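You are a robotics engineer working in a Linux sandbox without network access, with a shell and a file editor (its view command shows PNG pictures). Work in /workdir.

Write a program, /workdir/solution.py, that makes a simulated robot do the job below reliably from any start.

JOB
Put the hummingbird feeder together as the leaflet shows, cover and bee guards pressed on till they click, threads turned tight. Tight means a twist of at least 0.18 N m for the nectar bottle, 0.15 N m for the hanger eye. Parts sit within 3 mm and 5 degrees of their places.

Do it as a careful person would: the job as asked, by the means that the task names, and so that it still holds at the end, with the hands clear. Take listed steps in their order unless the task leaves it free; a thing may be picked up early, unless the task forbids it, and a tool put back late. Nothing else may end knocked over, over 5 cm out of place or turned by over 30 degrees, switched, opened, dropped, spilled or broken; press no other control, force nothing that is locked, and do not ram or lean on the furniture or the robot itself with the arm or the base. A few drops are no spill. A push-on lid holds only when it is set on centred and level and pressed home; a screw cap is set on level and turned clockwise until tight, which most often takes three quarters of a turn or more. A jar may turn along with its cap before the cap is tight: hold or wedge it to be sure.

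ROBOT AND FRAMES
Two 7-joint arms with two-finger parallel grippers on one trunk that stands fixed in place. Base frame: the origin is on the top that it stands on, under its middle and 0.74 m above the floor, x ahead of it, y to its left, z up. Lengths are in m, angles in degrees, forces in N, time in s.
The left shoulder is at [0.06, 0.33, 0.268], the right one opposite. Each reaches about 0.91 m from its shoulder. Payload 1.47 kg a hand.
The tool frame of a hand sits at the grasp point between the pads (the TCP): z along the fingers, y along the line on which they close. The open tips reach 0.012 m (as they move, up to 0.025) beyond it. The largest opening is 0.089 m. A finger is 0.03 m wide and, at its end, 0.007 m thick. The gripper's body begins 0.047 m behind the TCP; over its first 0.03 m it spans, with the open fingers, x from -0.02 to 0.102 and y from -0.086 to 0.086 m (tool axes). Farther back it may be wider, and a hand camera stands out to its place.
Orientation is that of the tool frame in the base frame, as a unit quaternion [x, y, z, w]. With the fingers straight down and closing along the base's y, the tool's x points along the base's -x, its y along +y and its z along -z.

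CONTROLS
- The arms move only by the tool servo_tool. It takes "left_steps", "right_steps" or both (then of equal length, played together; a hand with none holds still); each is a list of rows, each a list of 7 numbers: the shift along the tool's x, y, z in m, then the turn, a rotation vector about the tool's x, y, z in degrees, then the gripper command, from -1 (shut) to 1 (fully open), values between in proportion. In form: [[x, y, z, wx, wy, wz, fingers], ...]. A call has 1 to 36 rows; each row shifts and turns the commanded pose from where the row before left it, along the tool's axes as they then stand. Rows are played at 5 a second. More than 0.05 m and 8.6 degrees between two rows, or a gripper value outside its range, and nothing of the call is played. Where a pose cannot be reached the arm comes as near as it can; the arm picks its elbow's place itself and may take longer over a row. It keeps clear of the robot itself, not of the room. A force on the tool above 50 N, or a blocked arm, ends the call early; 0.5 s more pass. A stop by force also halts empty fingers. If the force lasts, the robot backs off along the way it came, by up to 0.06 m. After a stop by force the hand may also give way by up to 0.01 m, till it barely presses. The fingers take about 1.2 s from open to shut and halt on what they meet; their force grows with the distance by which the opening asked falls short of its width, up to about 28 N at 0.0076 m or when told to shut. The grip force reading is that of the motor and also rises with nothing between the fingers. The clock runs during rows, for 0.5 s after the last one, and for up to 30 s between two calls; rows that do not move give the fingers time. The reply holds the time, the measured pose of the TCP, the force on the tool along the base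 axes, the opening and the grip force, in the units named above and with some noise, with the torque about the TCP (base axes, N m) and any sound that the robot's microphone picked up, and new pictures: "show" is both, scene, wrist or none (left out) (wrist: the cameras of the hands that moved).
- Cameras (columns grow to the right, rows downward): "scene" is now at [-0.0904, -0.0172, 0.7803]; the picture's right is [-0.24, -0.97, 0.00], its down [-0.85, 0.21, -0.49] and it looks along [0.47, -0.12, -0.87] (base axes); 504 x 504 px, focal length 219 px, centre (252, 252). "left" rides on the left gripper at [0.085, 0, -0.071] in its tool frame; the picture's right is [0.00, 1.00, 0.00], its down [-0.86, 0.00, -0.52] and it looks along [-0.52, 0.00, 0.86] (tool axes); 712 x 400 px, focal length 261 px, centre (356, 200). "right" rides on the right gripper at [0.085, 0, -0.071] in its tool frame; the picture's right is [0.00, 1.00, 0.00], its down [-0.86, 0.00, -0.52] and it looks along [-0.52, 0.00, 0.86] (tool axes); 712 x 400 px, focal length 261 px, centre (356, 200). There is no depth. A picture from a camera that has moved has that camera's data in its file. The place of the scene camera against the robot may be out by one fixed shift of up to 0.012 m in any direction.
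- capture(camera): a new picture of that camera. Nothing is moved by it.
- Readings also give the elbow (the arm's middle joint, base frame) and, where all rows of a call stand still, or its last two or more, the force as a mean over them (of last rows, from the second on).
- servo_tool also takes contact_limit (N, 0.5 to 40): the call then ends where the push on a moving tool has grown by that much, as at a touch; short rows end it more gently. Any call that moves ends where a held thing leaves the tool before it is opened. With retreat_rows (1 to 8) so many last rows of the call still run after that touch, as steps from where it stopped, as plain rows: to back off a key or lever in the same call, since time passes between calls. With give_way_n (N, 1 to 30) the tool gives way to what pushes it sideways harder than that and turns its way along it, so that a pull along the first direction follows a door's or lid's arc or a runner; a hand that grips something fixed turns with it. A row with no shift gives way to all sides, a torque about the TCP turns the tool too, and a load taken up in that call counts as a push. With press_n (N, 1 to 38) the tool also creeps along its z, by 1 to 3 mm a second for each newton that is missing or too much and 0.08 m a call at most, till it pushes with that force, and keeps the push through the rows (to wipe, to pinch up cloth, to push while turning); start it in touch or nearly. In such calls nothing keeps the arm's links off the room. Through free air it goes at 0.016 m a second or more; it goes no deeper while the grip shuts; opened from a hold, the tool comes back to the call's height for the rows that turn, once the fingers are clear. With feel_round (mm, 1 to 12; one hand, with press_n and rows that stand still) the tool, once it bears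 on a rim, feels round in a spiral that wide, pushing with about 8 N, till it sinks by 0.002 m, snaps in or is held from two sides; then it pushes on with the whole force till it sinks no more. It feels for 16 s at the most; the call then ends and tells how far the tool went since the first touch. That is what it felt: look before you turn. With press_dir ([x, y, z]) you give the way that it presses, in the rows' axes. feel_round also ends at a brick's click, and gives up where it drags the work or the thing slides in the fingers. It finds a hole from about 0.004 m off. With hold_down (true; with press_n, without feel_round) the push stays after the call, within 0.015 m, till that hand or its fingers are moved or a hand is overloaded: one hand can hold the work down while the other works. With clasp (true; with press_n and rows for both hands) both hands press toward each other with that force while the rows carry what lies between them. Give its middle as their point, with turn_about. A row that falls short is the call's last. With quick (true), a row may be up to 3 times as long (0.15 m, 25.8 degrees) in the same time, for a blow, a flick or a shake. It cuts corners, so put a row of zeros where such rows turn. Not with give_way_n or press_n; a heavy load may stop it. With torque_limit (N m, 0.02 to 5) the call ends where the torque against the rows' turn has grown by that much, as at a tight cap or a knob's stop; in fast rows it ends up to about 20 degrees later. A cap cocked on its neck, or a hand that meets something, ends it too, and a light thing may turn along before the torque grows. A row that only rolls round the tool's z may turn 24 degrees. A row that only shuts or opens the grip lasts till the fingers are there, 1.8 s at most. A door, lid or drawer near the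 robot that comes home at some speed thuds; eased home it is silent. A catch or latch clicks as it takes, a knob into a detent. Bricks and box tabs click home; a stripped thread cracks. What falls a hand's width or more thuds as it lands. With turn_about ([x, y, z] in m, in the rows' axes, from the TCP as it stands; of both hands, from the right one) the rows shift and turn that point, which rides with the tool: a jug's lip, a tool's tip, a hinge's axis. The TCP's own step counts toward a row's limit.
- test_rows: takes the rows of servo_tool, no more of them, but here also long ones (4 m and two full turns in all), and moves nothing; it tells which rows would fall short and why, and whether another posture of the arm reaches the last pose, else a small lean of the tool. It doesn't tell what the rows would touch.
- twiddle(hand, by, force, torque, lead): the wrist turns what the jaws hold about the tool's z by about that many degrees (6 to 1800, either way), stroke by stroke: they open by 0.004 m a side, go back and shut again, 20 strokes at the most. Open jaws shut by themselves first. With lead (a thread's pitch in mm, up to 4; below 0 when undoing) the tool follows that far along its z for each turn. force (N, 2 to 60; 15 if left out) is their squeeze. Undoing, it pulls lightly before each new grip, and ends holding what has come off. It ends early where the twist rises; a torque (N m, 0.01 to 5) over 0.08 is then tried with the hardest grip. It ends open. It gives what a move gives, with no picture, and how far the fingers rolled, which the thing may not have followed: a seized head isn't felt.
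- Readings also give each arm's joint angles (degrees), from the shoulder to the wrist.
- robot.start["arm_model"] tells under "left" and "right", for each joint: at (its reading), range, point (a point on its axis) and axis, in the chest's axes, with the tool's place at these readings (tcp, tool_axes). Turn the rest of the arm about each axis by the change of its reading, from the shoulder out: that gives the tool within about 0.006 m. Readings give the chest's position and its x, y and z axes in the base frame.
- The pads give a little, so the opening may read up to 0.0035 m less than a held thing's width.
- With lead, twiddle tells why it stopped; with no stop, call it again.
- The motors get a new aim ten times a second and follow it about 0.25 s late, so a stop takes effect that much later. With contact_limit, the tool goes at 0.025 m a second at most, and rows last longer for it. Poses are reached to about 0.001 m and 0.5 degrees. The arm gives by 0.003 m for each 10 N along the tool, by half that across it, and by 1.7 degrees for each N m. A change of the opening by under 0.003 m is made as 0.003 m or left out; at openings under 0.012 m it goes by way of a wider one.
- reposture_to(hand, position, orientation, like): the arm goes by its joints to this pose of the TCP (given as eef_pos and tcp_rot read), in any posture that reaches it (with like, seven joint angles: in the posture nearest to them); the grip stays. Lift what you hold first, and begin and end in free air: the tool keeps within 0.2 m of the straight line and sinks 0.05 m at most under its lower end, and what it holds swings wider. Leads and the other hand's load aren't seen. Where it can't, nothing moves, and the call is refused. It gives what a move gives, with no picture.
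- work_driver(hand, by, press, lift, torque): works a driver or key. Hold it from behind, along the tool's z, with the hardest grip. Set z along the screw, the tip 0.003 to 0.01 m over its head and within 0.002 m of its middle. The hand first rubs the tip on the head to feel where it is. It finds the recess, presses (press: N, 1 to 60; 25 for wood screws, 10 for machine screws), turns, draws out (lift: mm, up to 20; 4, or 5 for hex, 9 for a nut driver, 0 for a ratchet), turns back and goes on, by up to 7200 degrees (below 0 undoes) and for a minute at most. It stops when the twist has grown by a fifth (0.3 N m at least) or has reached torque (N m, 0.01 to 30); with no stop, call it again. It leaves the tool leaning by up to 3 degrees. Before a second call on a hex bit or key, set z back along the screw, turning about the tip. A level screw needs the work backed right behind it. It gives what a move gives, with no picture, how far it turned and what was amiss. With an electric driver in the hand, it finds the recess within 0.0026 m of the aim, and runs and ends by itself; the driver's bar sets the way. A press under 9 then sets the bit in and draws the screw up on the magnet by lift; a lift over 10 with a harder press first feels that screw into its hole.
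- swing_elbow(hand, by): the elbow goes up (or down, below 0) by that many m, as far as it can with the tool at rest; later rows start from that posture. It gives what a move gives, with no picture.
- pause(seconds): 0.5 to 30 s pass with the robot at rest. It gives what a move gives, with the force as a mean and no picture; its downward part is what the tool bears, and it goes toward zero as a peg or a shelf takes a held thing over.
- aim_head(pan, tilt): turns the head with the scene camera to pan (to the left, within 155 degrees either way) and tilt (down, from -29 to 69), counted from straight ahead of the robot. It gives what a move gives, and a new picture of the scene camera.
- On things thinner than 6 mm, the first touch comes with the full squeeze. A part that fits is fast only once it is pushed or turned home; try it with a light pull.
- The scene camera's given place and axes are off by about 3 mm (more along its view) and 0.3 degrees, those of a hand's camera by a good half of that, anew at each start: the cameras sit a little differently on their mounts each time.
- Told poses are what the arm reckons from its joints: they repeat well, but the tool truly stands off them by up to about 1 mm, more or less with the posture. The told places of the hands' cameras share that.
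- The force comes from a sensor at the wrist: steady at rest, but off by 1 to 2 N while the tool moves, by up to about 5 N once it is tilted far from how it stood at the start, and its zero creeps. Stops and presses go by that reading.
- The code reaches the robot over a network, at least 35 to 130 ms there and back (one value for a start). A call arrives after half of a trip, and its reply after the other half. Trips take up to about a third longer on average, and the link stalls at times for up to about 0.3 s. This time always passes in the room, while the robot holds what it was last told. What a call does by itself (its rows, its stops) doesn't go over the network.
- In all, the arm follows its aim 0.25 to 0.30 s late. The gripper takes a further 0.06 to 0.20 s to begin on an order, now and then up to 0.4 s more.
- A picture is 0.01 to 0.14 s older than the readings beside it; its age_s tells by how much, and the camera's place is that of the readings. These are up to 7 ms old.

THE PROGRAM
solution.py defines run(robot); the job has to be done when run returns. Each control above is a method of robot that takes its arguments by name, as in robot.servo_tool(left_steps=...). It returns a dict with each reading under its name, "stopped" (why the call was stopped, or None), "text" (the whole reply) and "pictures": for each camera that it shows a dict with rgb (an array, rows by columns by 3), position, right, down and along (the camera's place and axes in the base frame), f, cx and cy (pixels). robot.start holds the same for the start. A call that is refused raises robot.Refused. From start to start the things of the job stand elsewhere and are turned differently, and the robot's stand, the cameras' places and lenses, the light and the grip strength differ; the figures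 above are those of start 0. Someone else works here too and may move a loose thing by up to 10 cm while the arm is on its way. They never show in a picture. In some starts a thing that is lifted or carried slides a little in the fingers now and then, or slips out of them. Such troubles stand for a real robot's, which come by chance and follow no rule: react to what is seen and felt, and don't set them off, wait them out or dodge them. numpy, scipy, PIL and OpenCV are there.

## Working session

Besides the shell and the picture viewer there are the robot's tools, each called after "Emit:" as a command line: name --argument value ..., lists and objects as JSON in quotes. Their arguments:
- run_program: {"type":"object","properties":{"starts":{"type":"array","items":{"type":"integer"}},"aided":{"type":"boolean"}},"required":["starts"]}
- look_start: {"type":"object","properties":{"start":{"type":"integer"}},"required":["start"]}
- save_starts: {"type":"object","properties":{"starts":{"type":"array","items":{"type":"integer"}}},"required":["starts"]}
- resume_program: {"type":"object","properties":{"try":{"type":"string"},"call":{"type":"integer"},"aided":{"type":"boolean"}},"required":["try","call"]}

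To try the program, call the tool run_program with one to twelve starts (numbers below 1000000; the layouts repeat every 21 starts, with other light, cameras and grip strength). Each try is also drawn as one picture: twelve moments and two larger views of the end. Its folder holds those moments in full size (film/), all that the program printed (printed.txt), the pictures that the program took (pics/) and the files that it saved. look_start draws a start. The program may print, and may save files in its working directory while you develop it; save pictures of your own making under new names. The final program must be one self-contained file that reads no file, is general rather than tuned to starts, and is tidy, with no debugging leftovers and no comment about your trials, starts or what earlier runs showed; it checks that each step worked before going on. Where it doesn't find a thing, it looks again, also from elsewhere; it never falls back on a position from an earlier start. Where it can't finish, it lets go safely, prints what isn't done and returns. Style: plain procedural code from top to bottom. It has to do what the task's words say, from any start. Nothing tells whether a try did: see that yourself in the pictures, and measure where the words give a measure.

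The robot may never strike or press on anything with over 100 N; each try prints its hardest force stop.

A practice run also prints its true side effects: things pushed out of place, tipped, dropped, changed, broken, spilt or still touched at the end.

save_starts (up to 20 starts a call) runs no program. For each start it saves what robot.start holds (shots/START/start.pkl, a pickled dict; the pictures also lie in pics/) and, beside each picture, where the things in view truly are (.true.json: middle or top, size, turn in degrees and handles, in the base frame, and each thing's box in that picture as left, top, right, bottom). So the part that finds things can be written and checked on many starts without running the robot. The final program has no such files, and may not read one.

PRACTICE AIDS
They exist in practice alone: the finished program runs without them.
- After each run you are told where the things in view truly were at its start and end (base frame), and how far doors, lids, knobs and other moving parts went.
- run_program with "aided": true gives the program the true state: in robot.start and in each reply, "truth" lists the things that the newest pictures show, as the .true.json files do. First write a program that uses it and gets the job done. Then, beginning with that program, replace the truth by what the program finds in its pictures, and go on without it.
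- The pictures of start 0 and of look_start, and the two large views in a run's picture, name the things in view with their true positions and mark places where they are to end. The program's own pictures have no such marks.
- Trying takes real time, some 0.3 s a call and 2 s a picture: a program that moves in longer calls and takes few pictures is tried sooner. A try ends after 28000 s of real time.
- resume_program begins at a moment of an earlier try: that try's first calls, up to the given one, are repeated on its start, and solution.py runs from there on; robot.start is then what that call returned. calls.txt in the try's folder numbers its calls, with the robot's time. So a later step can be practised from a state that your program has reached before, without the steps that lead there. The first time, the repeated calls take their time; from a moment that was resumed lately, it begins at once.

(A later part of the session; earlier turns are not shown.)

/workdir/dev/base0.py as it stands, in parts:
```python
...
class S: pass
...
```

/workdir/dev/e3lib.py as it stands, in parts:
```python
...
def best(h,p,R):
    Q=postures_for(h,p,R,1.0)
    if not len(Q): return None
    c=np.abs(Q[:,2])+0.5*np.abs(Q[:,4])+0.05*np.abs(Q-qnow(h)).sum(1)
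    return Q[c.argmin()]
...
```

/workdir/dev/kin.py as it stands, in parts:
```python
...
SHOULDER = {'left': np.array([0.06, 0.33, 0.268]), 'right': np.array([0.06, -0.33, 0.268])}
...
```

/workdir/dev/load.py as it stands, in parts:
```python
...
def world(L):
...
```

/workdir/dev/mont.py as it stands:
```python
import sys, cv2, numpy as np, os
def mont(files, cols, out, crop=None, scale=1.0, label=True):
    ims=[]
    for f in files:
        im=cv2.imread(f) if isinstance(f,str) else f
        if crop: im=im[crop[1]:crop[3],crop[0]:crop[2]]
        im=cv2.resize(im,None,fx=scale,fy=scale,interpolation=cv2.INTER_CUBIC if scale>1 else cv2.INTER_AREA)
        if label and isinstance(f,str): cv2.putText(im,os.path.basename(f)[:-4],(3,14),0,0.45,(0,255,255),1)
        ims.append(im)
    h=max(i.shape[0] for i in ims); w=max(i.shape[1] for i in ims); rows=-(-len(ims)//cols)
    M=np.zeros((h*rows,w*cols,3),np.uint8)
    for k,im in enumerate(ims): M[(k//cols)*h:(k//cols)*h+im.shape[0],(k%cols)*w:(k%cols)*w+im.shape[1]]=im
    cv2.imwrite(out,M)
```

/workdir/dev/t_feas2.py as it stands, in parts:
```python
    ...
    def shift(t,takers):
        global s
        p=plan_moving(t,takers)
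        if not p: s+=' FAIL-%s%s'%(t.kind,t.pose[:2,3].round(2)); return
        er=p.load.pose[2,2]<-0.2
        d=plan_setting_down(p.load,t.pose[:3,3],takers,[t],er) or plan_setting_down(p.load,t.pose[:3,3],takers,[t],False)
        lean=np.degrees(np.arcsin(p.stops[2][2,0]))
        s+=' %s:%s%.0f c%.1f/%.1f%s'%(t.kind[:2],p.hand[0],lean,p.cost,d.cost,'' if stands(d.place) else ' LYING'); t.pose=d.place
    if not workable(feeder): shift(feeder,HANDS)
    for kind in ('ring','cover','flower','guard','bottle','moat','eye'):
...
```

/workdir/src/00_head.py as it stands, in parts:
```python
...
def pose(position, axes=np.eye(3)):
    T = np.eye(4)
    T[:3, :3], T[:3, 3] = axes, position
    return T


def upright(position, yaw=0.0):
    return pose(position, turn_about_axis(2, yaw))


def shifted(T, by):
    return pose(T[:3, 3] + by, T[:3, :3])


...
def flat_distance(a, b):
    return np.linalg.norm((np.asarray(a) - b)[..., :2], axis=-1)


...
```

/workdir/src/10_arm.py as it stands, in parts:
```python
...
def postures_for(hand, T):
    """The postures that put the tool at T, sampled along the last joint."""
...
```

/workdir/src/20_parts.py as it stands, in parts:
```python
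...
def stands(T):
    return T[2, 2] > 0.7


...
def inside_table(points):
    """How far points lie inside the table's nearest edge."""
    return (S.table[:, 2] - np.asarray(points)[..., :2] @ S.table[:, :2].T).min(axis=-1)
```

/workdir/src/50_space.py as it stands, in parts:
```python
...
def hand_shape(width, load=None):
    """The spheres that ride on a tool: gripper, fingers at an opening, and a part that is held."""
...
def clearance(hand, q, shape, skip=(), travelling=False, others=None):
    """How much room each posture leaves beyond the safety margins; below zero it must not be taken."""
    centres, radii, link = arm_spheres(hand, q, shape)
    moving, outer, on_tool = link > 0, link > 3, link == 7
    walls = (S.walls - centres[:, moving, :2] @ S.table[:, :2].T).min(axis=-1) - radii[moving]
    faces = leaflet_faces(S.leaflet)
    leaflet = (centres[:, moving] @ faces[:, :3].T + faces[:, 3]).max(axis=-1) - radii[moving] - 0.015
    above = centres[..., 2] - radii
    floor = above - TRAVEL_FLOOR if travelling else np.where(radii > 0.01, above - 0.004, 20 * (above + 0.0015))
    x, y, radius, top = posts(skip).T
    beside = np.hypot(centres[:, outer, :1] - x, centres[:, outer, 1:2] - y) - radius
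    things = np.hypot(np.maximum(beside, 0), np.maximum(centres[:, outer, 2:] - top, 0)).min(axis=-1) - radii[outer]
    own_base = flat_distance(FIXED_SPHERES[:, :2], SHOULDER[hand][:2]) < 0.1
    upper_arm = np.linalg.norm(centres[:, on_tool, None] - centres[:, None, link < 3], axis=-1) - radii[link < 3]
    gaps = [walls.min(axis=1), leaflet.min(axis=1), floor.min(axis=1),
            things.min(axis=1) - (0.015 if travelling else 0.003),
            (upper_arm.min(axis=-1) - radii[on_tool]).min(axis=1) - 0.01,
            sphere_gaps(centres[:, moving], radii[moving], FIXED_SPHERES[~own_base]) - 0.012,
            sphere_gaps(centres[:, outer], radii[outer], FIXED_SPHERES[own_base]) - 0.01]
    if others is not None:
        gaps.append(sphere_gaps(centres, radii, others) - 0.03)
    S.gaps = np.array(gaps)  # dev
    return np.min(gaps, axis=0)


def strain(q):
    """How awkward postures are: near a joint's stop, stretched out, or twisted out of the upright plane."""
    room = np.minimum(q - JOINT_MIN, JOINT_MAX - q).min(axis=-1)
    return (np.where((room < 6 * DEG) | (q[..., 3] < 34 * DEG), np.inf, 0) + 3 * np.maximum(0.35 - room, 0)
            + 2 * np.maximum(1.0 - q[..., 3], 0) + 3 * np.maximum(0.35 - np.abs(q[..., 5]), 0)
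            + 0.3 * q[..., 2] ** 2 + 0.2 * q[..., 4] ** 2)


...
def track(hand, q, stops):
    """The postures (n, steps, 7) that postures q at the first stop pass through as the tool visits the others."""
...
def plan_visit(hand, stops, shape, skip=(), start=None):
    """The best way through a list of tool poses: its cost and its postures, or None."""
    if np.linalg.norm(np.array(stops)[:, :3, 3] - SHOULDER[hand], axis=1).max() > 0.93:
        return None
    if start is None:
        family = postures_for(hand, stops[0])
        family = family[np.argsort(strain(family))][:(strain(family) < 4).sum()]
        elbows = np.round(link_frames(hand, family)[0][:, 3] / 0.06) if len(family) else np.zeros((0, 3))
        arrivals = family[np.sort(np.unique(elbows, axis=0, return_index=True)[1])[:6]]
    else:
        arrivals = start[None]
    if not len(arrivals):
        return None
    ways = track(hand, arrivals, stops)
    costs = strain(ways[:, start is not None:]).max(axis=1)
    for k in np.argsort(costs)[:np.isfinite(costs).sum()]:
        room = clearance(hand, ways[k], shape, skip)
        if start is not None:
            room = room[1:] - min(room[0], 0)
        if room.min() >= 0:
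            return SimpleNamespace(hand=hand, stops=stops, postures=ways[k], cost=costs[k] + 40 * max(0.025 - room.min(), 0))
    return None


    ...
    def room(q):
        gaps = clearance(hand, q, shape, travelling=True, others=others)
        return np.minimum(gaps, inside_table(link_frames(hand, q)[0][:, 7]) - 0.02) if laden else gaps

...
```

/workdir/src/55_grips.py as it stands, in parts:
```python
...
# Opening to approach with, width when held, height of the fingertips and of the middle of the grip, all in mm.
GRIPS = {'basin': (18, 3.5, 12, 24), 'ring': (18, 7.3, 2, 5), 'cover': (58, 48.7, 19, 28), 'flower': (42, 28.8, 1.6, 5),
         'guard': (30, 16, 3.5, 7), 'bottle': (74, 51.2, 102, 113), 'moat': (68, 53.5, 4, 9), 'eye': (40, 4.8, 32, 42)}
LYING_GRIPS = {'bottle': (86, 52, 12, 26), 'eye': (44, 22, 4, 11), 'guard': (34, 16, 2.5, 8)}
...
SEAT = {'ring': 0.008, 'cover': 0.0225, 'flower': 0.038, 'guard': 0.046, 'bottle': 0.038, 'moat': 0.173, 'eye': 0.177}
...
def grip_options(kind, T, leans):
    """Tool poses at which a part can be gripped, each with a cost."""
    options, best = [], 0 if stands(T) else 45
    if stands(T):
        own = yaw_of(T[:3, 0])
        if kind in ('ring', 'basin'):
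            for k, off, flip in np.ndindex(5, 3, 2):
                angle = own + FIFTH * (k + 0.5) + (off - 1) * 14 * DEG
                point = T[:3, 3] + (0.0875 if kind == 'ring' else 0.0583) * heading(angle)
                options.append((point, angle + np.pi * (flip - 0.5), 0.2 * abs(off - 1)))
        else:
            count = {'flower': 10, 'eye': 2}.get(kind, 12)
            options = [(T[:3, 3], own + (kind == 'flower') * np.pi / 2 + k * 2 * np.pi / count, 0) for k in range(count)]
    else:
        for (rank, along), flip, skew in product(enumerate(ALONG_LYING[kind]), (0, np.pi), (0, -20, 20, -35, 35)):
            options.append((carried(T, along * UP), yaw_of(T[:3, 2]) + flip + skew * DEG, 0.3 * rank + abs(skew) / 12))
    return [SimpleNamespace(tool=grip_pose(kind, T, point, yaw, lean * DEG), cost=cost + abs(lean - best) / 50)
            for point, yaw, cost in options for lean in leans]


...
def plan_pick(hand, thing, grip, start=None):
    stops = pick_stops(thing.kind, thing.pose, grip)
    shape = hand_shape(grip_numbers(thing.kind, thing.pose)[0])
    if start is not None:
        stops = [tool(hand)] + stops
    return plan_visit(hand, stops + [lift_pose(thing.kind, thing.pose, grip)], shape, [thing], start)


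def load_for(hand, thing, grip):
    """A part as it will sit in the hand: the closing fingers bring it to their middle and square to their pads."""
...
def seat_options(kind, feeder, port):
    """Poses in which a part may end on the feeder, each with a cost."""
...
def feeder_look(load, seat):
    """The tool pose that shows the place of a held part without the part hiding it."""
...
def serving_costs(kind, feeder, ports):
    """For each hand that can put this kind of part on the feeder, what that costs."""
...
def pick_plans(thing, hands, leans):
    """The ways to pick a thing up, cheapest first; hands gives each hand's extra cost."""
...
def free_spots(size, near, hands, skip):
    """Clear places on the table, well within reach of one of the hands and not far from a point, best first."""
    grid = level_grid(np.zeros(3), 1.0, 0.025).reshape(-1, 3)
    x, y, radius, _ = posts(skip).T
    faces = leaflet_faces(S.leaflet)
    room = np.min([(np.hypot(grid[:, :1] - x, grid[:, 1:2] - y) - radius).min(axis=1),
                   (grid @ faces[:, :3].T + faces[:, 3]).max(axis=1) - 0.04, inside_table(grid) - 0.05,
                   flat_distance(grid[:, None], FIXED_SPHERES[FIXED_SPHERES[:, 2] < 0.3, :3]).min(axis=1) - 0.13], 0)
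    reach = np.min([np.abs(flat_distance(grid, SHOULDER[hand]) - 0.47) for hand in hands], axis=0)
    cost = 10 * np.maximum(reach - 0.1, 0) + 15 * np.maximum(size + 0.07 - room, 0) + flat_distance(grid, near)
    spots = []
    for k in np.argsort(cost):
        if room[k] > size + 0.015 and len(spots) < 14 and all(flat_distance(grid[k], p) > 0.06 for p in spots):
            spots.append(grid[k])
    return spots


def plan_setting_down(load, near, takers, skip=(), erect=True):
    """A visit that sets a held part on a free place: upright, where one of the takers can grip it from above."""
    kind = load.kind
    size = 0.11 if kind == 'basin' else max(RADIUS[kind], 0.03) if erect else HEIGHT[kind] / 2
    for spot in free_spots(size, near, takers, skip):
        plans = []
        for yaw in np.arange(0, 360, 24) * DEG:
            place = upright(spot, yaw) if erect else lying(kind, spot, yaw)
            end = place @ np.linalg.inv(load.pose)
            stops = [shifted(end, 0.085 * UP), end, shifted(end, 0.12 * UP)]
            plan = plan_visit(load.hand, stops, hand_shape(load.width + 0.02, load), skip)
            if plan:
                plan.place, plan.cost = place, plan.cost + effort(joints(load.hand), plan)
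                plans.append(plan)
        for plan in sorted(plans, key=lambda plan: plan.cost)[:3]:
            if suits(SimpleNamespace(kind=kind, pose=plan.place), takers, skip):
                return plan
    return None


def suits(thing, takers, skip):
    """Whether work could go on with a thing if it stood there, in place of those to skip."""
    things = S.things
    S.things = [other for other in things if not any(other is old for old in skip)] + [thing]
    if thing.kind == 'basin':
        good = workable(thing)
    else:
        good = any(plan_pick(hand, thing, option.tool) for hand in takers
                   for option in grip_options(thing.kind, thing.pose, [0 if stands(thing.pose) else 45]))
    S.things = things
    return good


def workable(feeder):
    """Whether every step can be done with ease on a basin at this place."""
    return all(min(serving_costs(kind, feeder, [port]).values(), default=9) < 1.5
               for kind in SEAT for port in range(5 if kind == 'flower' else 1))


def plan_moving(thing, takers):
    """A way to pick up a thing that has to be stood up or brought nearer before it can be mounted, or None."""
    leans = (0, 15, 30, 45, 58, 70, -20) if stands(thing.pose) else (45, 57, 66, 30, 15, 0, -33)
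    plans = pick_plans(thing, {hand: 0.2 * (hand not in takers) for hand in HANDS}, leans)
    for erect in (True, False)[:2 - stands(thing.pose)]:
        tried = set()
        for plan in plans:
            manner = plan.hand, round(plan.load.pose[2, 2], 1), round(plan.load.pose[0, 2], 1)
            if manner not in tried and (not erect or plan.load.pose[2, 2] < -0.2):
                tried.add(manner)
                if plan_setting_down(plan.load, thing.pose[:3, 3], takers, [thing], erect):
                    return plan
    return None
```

```bash
cd /workdir; python - <<'E'
s=open('src/50_space.py').read()
s=s.replace("(0.015 if travelling else 0.003)","(0.015 if travelling else 0)").replace("FIXED_SPHERES[~own_base]) - 0.012","FIXED_SPHERES[~own_base]) - (0.015 if travelling else 0.005)").replace("FIXED_SPHERES[own_base]) - 0.01]","FIXED_SPHERES[own_base]) - (0.015 if travelling else 0.005)]")
s=s.replace('''            return SimpleNamespace(hand=hand, stops=stops, postures=ways[k], cost=costs[k] + 40 * max(0.025 - room.min(), 0))
''','''            tightness = np.interp(room.min(), [0, 0.008, 0.027], [1.6, 0.6, 0])
            return SimpleNamespace(hand=hand, stops=stops, postures=ways[k], cost=costs[k] + tightness)
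''')
open('src/50_space.py','w').write(s)
s=open('src/55_grips.py').read()
s=s.replace("'flower': (42,","'flower': (39,").replace("'guard': (30,","'guard': (27,").replace("(0, -20, 20, -35, 35)","(0, -15, 15, -28, 28)").replace(".get(kind, 12)",".get(kind, 20)")
i=s.index("    leans = (0, 15, 30, 45, 58")
s=s[:i]+'''    leans = (0, 15, 30, 45, 58, 70, -18, -33) if stands(thing.pose) else (45, 57, 66, 30, 15, 0, -33)
    plans = pick_plans(thing, {hand: 0.2 * (hand not in takers) for hand in HANDS}, leans)
    ways = [(plan.cost, plan, True) for plan in plans if plan.load.pose[2, 2] < -0.2]
    ways += [(plan.cost + 2 + thing.moves, plan, False) for plan in plans if not stands(thing.pose)]
    tried = set()
    for _, plan, erect in sorted(ways, key=lambda way: way[0]):
        manner = plan.hand, erect, round(plan.load.pose[2, 2], 1), round(plan.load.pose[0, 2], 1)
        if manner not in tried:
            tried.add(manner)
            if plan_setting_down(plan.load, thing.pose[:3, 3], takers, [thing], erect):
                plan.erect = erect
                return plan
    return None


'''
s=s.replace("plan.cost + 2 + thing.moves","plan.cost + 2")
s=s.replace('''    else:
        good = any(plan_pick(hand, thing, option.tool) for hand in takers
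                   for option in grip_options(thing.kind, thing.pose, [0 if stands(thing.pose) else 45]))
''','''    else:
        plans = pick_plans(thing, dict.fromkeys(takers, 0), [0] if stands(thing.pose) else [45, 57])
        good = any(plan.cost < 1.6 and plan.load.pose[2, 2] < -0.2 for plan in plans)
''')
open('src/55_grips.py','w').write(s)
s=open('dev/t_feas2.py').read()
s=s.replace("er=p.load.pose[2,2]<-0.2","er=p.erect").replace(" or plan_setting_down(p.load,t.pose[:3,3],takers,[t],False)","")
open('dev/t_feas2.py','w').write(s)
E
cat > dev/t.py <<'E'
exec(open('/workdir/dev/load.py').read())
world(3); S.last_hand='right'
f=[t for t in S.things if t.kind=='basin'][0]
print([(t.kind,t.pose[:2,3].round(2).tolist()) for t in S.things])
for p in free_spots(0.11,f.pose[:3,3],HANDS,[f]):
    g=SimpleNamespace(kind='basin',pose=upright(p)); old=S.things; S.things=[t for t in old if t is not f]+[g]
    print(p,[round(min(serving_costs(k,g,[port]).values(),default=9),1) for k in SEAT for port in range(5 if k=='flower' else 1)]); S.things=old
E
python dev/t.py | sed 's/np.float64//g'
```

```text
[('basin', [0.21, -0.46]), ('ring', [0.29, -0.13]), ('flower', [-0.02, -0.2]), ('flower', [0.06, -0.21]), ('flower', [0.17, -0.24]), ('flower', [0.13, -0.05]), ('flower', [0.31, -0.35]), ('moat', [0.09, 0.06]), ('cover', [0.47, -0.27]), ('guard', [0.6, -0.33]), ('guard', [0.62, -0.38]), ('guard', [0.51, -0.48]), ('guard', [0.35, -0.51]), ('bottle', [0.63, -0.64]), ('eye', [0.52, -0.74]), ('guard', [0.41, -0.5])]
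[ 0.775 -0.275  0.   ] [(0.6), 9, 9, 9, (0.0), (0.0), 9, 9, 9, 9, 9]
[ 0.8  -0.35  0.  ] [9, 9, 9, 9, (0.3), (0.4), 9, 9, 9, 9, 9]
[ 0.775 -0.425  0.   ] [9, 9, 9, 9, (0.0), (0.0), 9, 9, 9, 9, 9]
[ 0.85 -0.4   0.  ] [9, 9, 9, 9, 9, 9, 9, 9, 9, 9, 9]
[ 0.775 -0.2    0.   ] [9, 9, 9, 9, (0.1), (0.0), 9, 9, 9, 9, 9]
[ 0.85 -0.3   0.  ] [9, 9, 9, 9, 9, 9, 9, 9, 9, 9, 9]
[ 0.85  -0.475  0.   ] [9, 9, 9, 9, 9, 9, 9, 9, 9, 9, 9]
[ 0.925 -0.425  0.   ] [9, 9, 9, 9, 9, 9, 9, 9, 9, 9, 9]
[ 0.9  -0.35  0.  ] [9, 9, 9, 9, 9, 9, 9, 9, 9, 9, 9]
```

```bash
cd /workdir; cat > dev/t.py <<'E'
exec(open('/workdir/dev/load.py').read())
NAMES='wall leaflet floor things upper fixed ownbase'.split()
world(3); S.last_hand='right'
f=[t for t in S.things if t.kind=='basin'][0]
for kind,ports in (('cover',[0]),('flower',range(5))):
  th=SimpleNamespace(kind=kind,pose=np.eye(4)); load=load_for('right',th,grip_options(kind,th.pose,[0])[0].tool)
  for port in ports:
    out=[]
    for seat in seat_options(kind,f.pose,port):
        end=seat@np.linalg.inv(load.pose)
        if kind=='flower' and abs(end[:3,1]@(seat-f.pose)[:3,3])>0.37*PORT_CIRCLE: continue
        for look in feeder_look(load,seat):
            stops=[look,shifted(end,0.045*UP),end]; fam=postures_for('right',look); fam=fam[strain(fam)<9][::4]
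            if not len(fam): out.append((-9,'nolook')); continue
            W=track('right',fam,stops); c=strain(W).max(1); best=(-8,'strain',np.degrees(W[0,-1]).round())
            for w,cc in zip(W,c):
                if cc<19:
                    r=clearance('right',w,hand_shape(load.width+0.02,load),[f]); i,j=np.unravel_index(S.gaps.argmin(),S.gaps.shape)
                    if r.min()>best[0]: best=(round(r.min(),3),NAMES[i],j,len(w),round(cc,1),np.degrees(w[j]).round())
            out.append(best)
    print(kind,port,flat_distance(seat[:3,3],SHOULDER['right']).round(3),*sorted(out,key=lambda b:-b[0])[:2],sep='\n   ')
E
python dev/t.py | sed 's/np.float64//g'
```

```text
cover
   0
   0.201
   ((0.065), 'upper', np.int64(3), 5, (3.0), array([  70.,   24., -125.,  153., -152.,  -46.,   33.]))
   ((0.063), 'upper', np.int64(3), 5, (2.7), array([  66.,   27., -123.,  153., -148.,  -47., -115.]))
flower
   0
   0.193
   ((0.053), 'upper', np.int64(0), 3, (2.7), array([ -4., -20., -33., 153., 165., -45., -75.]))
   ((0.047), 'upper', np.int64(0), 3, (3.7), array([  68.,   23., -142.,  154., -160.,  -47.,   75.]))
flower
   1
   0.24
   ((0.063), 'floor', np.int64(2), 3, (2.3), array([  26.,   74.,  -99.,  156., -105.,  -79.,  -36.]))
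   ((0.063), 'floor', np.int64(2), 3, (2.7), array([  26.,   79.,  -99.,  156., -103.,  -84.,  106.]))
flower
   2
   0.239
   ((0.063), 'floor', np.int64(2), 3, (2.2), array([  40.,   67.,  -99.,  155., -108.,  -73.,  -93.]))
   ((0.063), 'floor', np.int64(2), 3, (2.4), array([  40.,   71.,  -99.,  156., -106.,  -77.,   50.]))
flower
   3
   0.191
   ((0.061), 'upper', np.int64(1), 3, (4.1), array([ 104.,   19., -140.,  153., -163.,  -43.,   42.]))
   ((0.057), 'upper', np.int64(1), 3, (2.4), array([ 28., -21., -44., 154., 159., -43., -50.]))
flower
   4
   0.155
   ((0.011), 'upper', np.int64(0), 3, (2.3), array([  -4.,  -33.,  -21.,  164.,  165.,  -49., -135.]))
   ((-0.006), 'upper', np.int64(1), 3, (2.0), array([  8., -28., -35., 161., 158., -45.,  14.]))
```

```bash
cd /workdir; python - <<'E'
s=open('src/50_space.py').read()
s=s.replace("+ 0.3 * q[..., 2] ** 2 + 0.2 * q[..., 4] ** 2)","+ (0.3 * np.sin(q[..., [2, 4]]) ** 2 + 0.2 * np.abs(q[..., [2, 4]])).sum(axis=-1))")
open('src/50_space.py','w').write(s)
s=open('src/55_grips.py').read()
s=s.replace("size = 0.11 if kind == 'basin'","size = 0.085 if kind == 'basin'").replace("inside_table(grid) - 0.05,","inside_table(grid) - 0.02,").replace("min(axis=1) - 0.13], 0)","min(axis=1) - 0.1], 0)")
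s=s.replace("cost = 10 * np.maximum(reach - 0.1, 0) + 15 * np.maximum(size + 0.07 - room, 0) + flat_distance(grid, near)","cost = (10 * np.maximum(reach - 0.1, 0) + 15 * np.maximum(size + 0.07 - room, 0) + flat_distance(grid, near)\n            + 5 * np.maximum(0.2 - inside_table(grid), 0))")
open('src/55_grips.py','w').write(s)
s=open('dev/t_feas2.py').read()
s=s.replace("    if not workable(feeder): shift(feeder,HANDS)","    if not workable(feeder): shift(feeder,HANDS); s+=str(feeder.pose[:2,3])+str([round(float(min(serving_costs(k,feeder,[p]).values(),default=9)),1) for k in SEAT for p in range(5 if k=='flower' else 1)])")
open('dev/t_feas2.py','w').write(s)
E
python dev/t_feas2.py 0,1,2,3,4,5,6,7,8,9,10 > tmp/a.txt & python dev/t_feas2.py 11,12,13,14,15,16,17,18,19,20 > tmp/b.txt; wait; cat tmp/a.txt tmp/b.txt
```

```text
0  co:r-18 c0.5/0.4 fl:r-18 c1.0/0.4 gu:r45 c2.3/0.8 bo:l15 c1.7/2.3 ey:r-33 c2.4/1.1 12s
1  bo:r15 c1.5/2.4 ey:r-33 c2.2/0.8 14s
2  fl:l30 c1.4/0.2 bo:r15 c0.8/2.3 mo:l30 c1.9/0.3 ey:l45 c1.4/1.0 LYING ey:r57 c1.2/0.6 14s
3  ba:r-18 c0.7/0.2[ 0.5 -0.6][0.1, 0.0, 0.0, 0.0, 0.0, 0.0, 0.0, 0.0, 0.1, 0.0, 0.1] bo:r30 c0.9/0.2 LYING bo:r45 c0.9/0.3 ey:r-33 c2.3/0.7 12s
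4  gu:l-18 c1.7/0.3 bo:r45 c1.6/1.4 LYING bo:r45 c1.0/1.0 ey:r-33 c2.1/0.8 20s
5  fl:r-18 c0.6/0.3 fl:r15 c0.5/0.2 bo:l30 c1.3/0.5 mo:r-18 c0.5/0.2 ey:r57 c1.0/0.6 13s
6  fl:r30 c1.4/0.3 gu:r58 c3.1/0.7 bo:r45 c1.4/0.4 ey:r45 c1.0/0.7 LYING ey:r57 c1.4/0.5 23s
7  bo:l30 c3.4/2.1 ey:l57 c1.7/0.5 16s
8  fl:l-18 c1.2/0.3 bo:l15 c1.5/1.9 mo:l30 c1.3/0.2 ey:r57 c1.4/0.5 12s
9  fl:l15 c1.1/0.2 fl:l15 c1.0/0.2 bo:r45 c0.8/0.8 ey:r57 c1.0/0.5 11s
10  fl:l-18 c1.0/0.3 bo:r57 c2.8/0.6 ey:l57 c2.1/0.5 13s
11  bo:r45 c3.6/0.3 ey:r30 c0.6/0.8 LYING ey:r57 c2.8/0.5 21s
12  co:r15 c0.5/0.4 gu:l-33 c2.4/0.4 bo:l15 c2.0/1.7 ey:r15 c1.0/0.4 LYING ey:r57 c1.3/0.5 21s
13  fl:r15 c2.3/0.2 bo:r30 c1.3/0.3 ey:r45 c0.5/0.4 LYING ey:r57 c1.8/0.5 21s
14  bo:l45 c1.1/0.3 ey:r57 c1.4/0.5 13s
15  gu:r45 c2.0/1.3 bo:r15 c1.2/2.3 ey:r57 c1.4/0.5 15s
16  fl:l15 c1.8/0.6 bo:r45 c0.8/0.3 LYING bo:l45 c1.3/0.5 ey:r45 c1.2/0.7 LYING ey:r57 c1.4/0.8 22s
17  fl:r58 c2.4/1.3 bo:l30 c2.2/0.3 ey:r-33 c2.1/0.7 16s
18  bo:r45 c1.3/0.5 mo:r15 c0.5/0.1 ey:r15 c0.9/0.2 LYING ey:r30 c0.6/0.2 LYING ey:r30 c0.6/0.2 LYING 34s
19  bo:r15 c0.9/2.2 ey:r57 c1.1/0.5 12s
20  fl:r-18 c1.0/0.3 gu:r-18 c1.2/0.3 bo:r45 c0.8/0.3 ey:r57 c2.3/0.5 18s
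```

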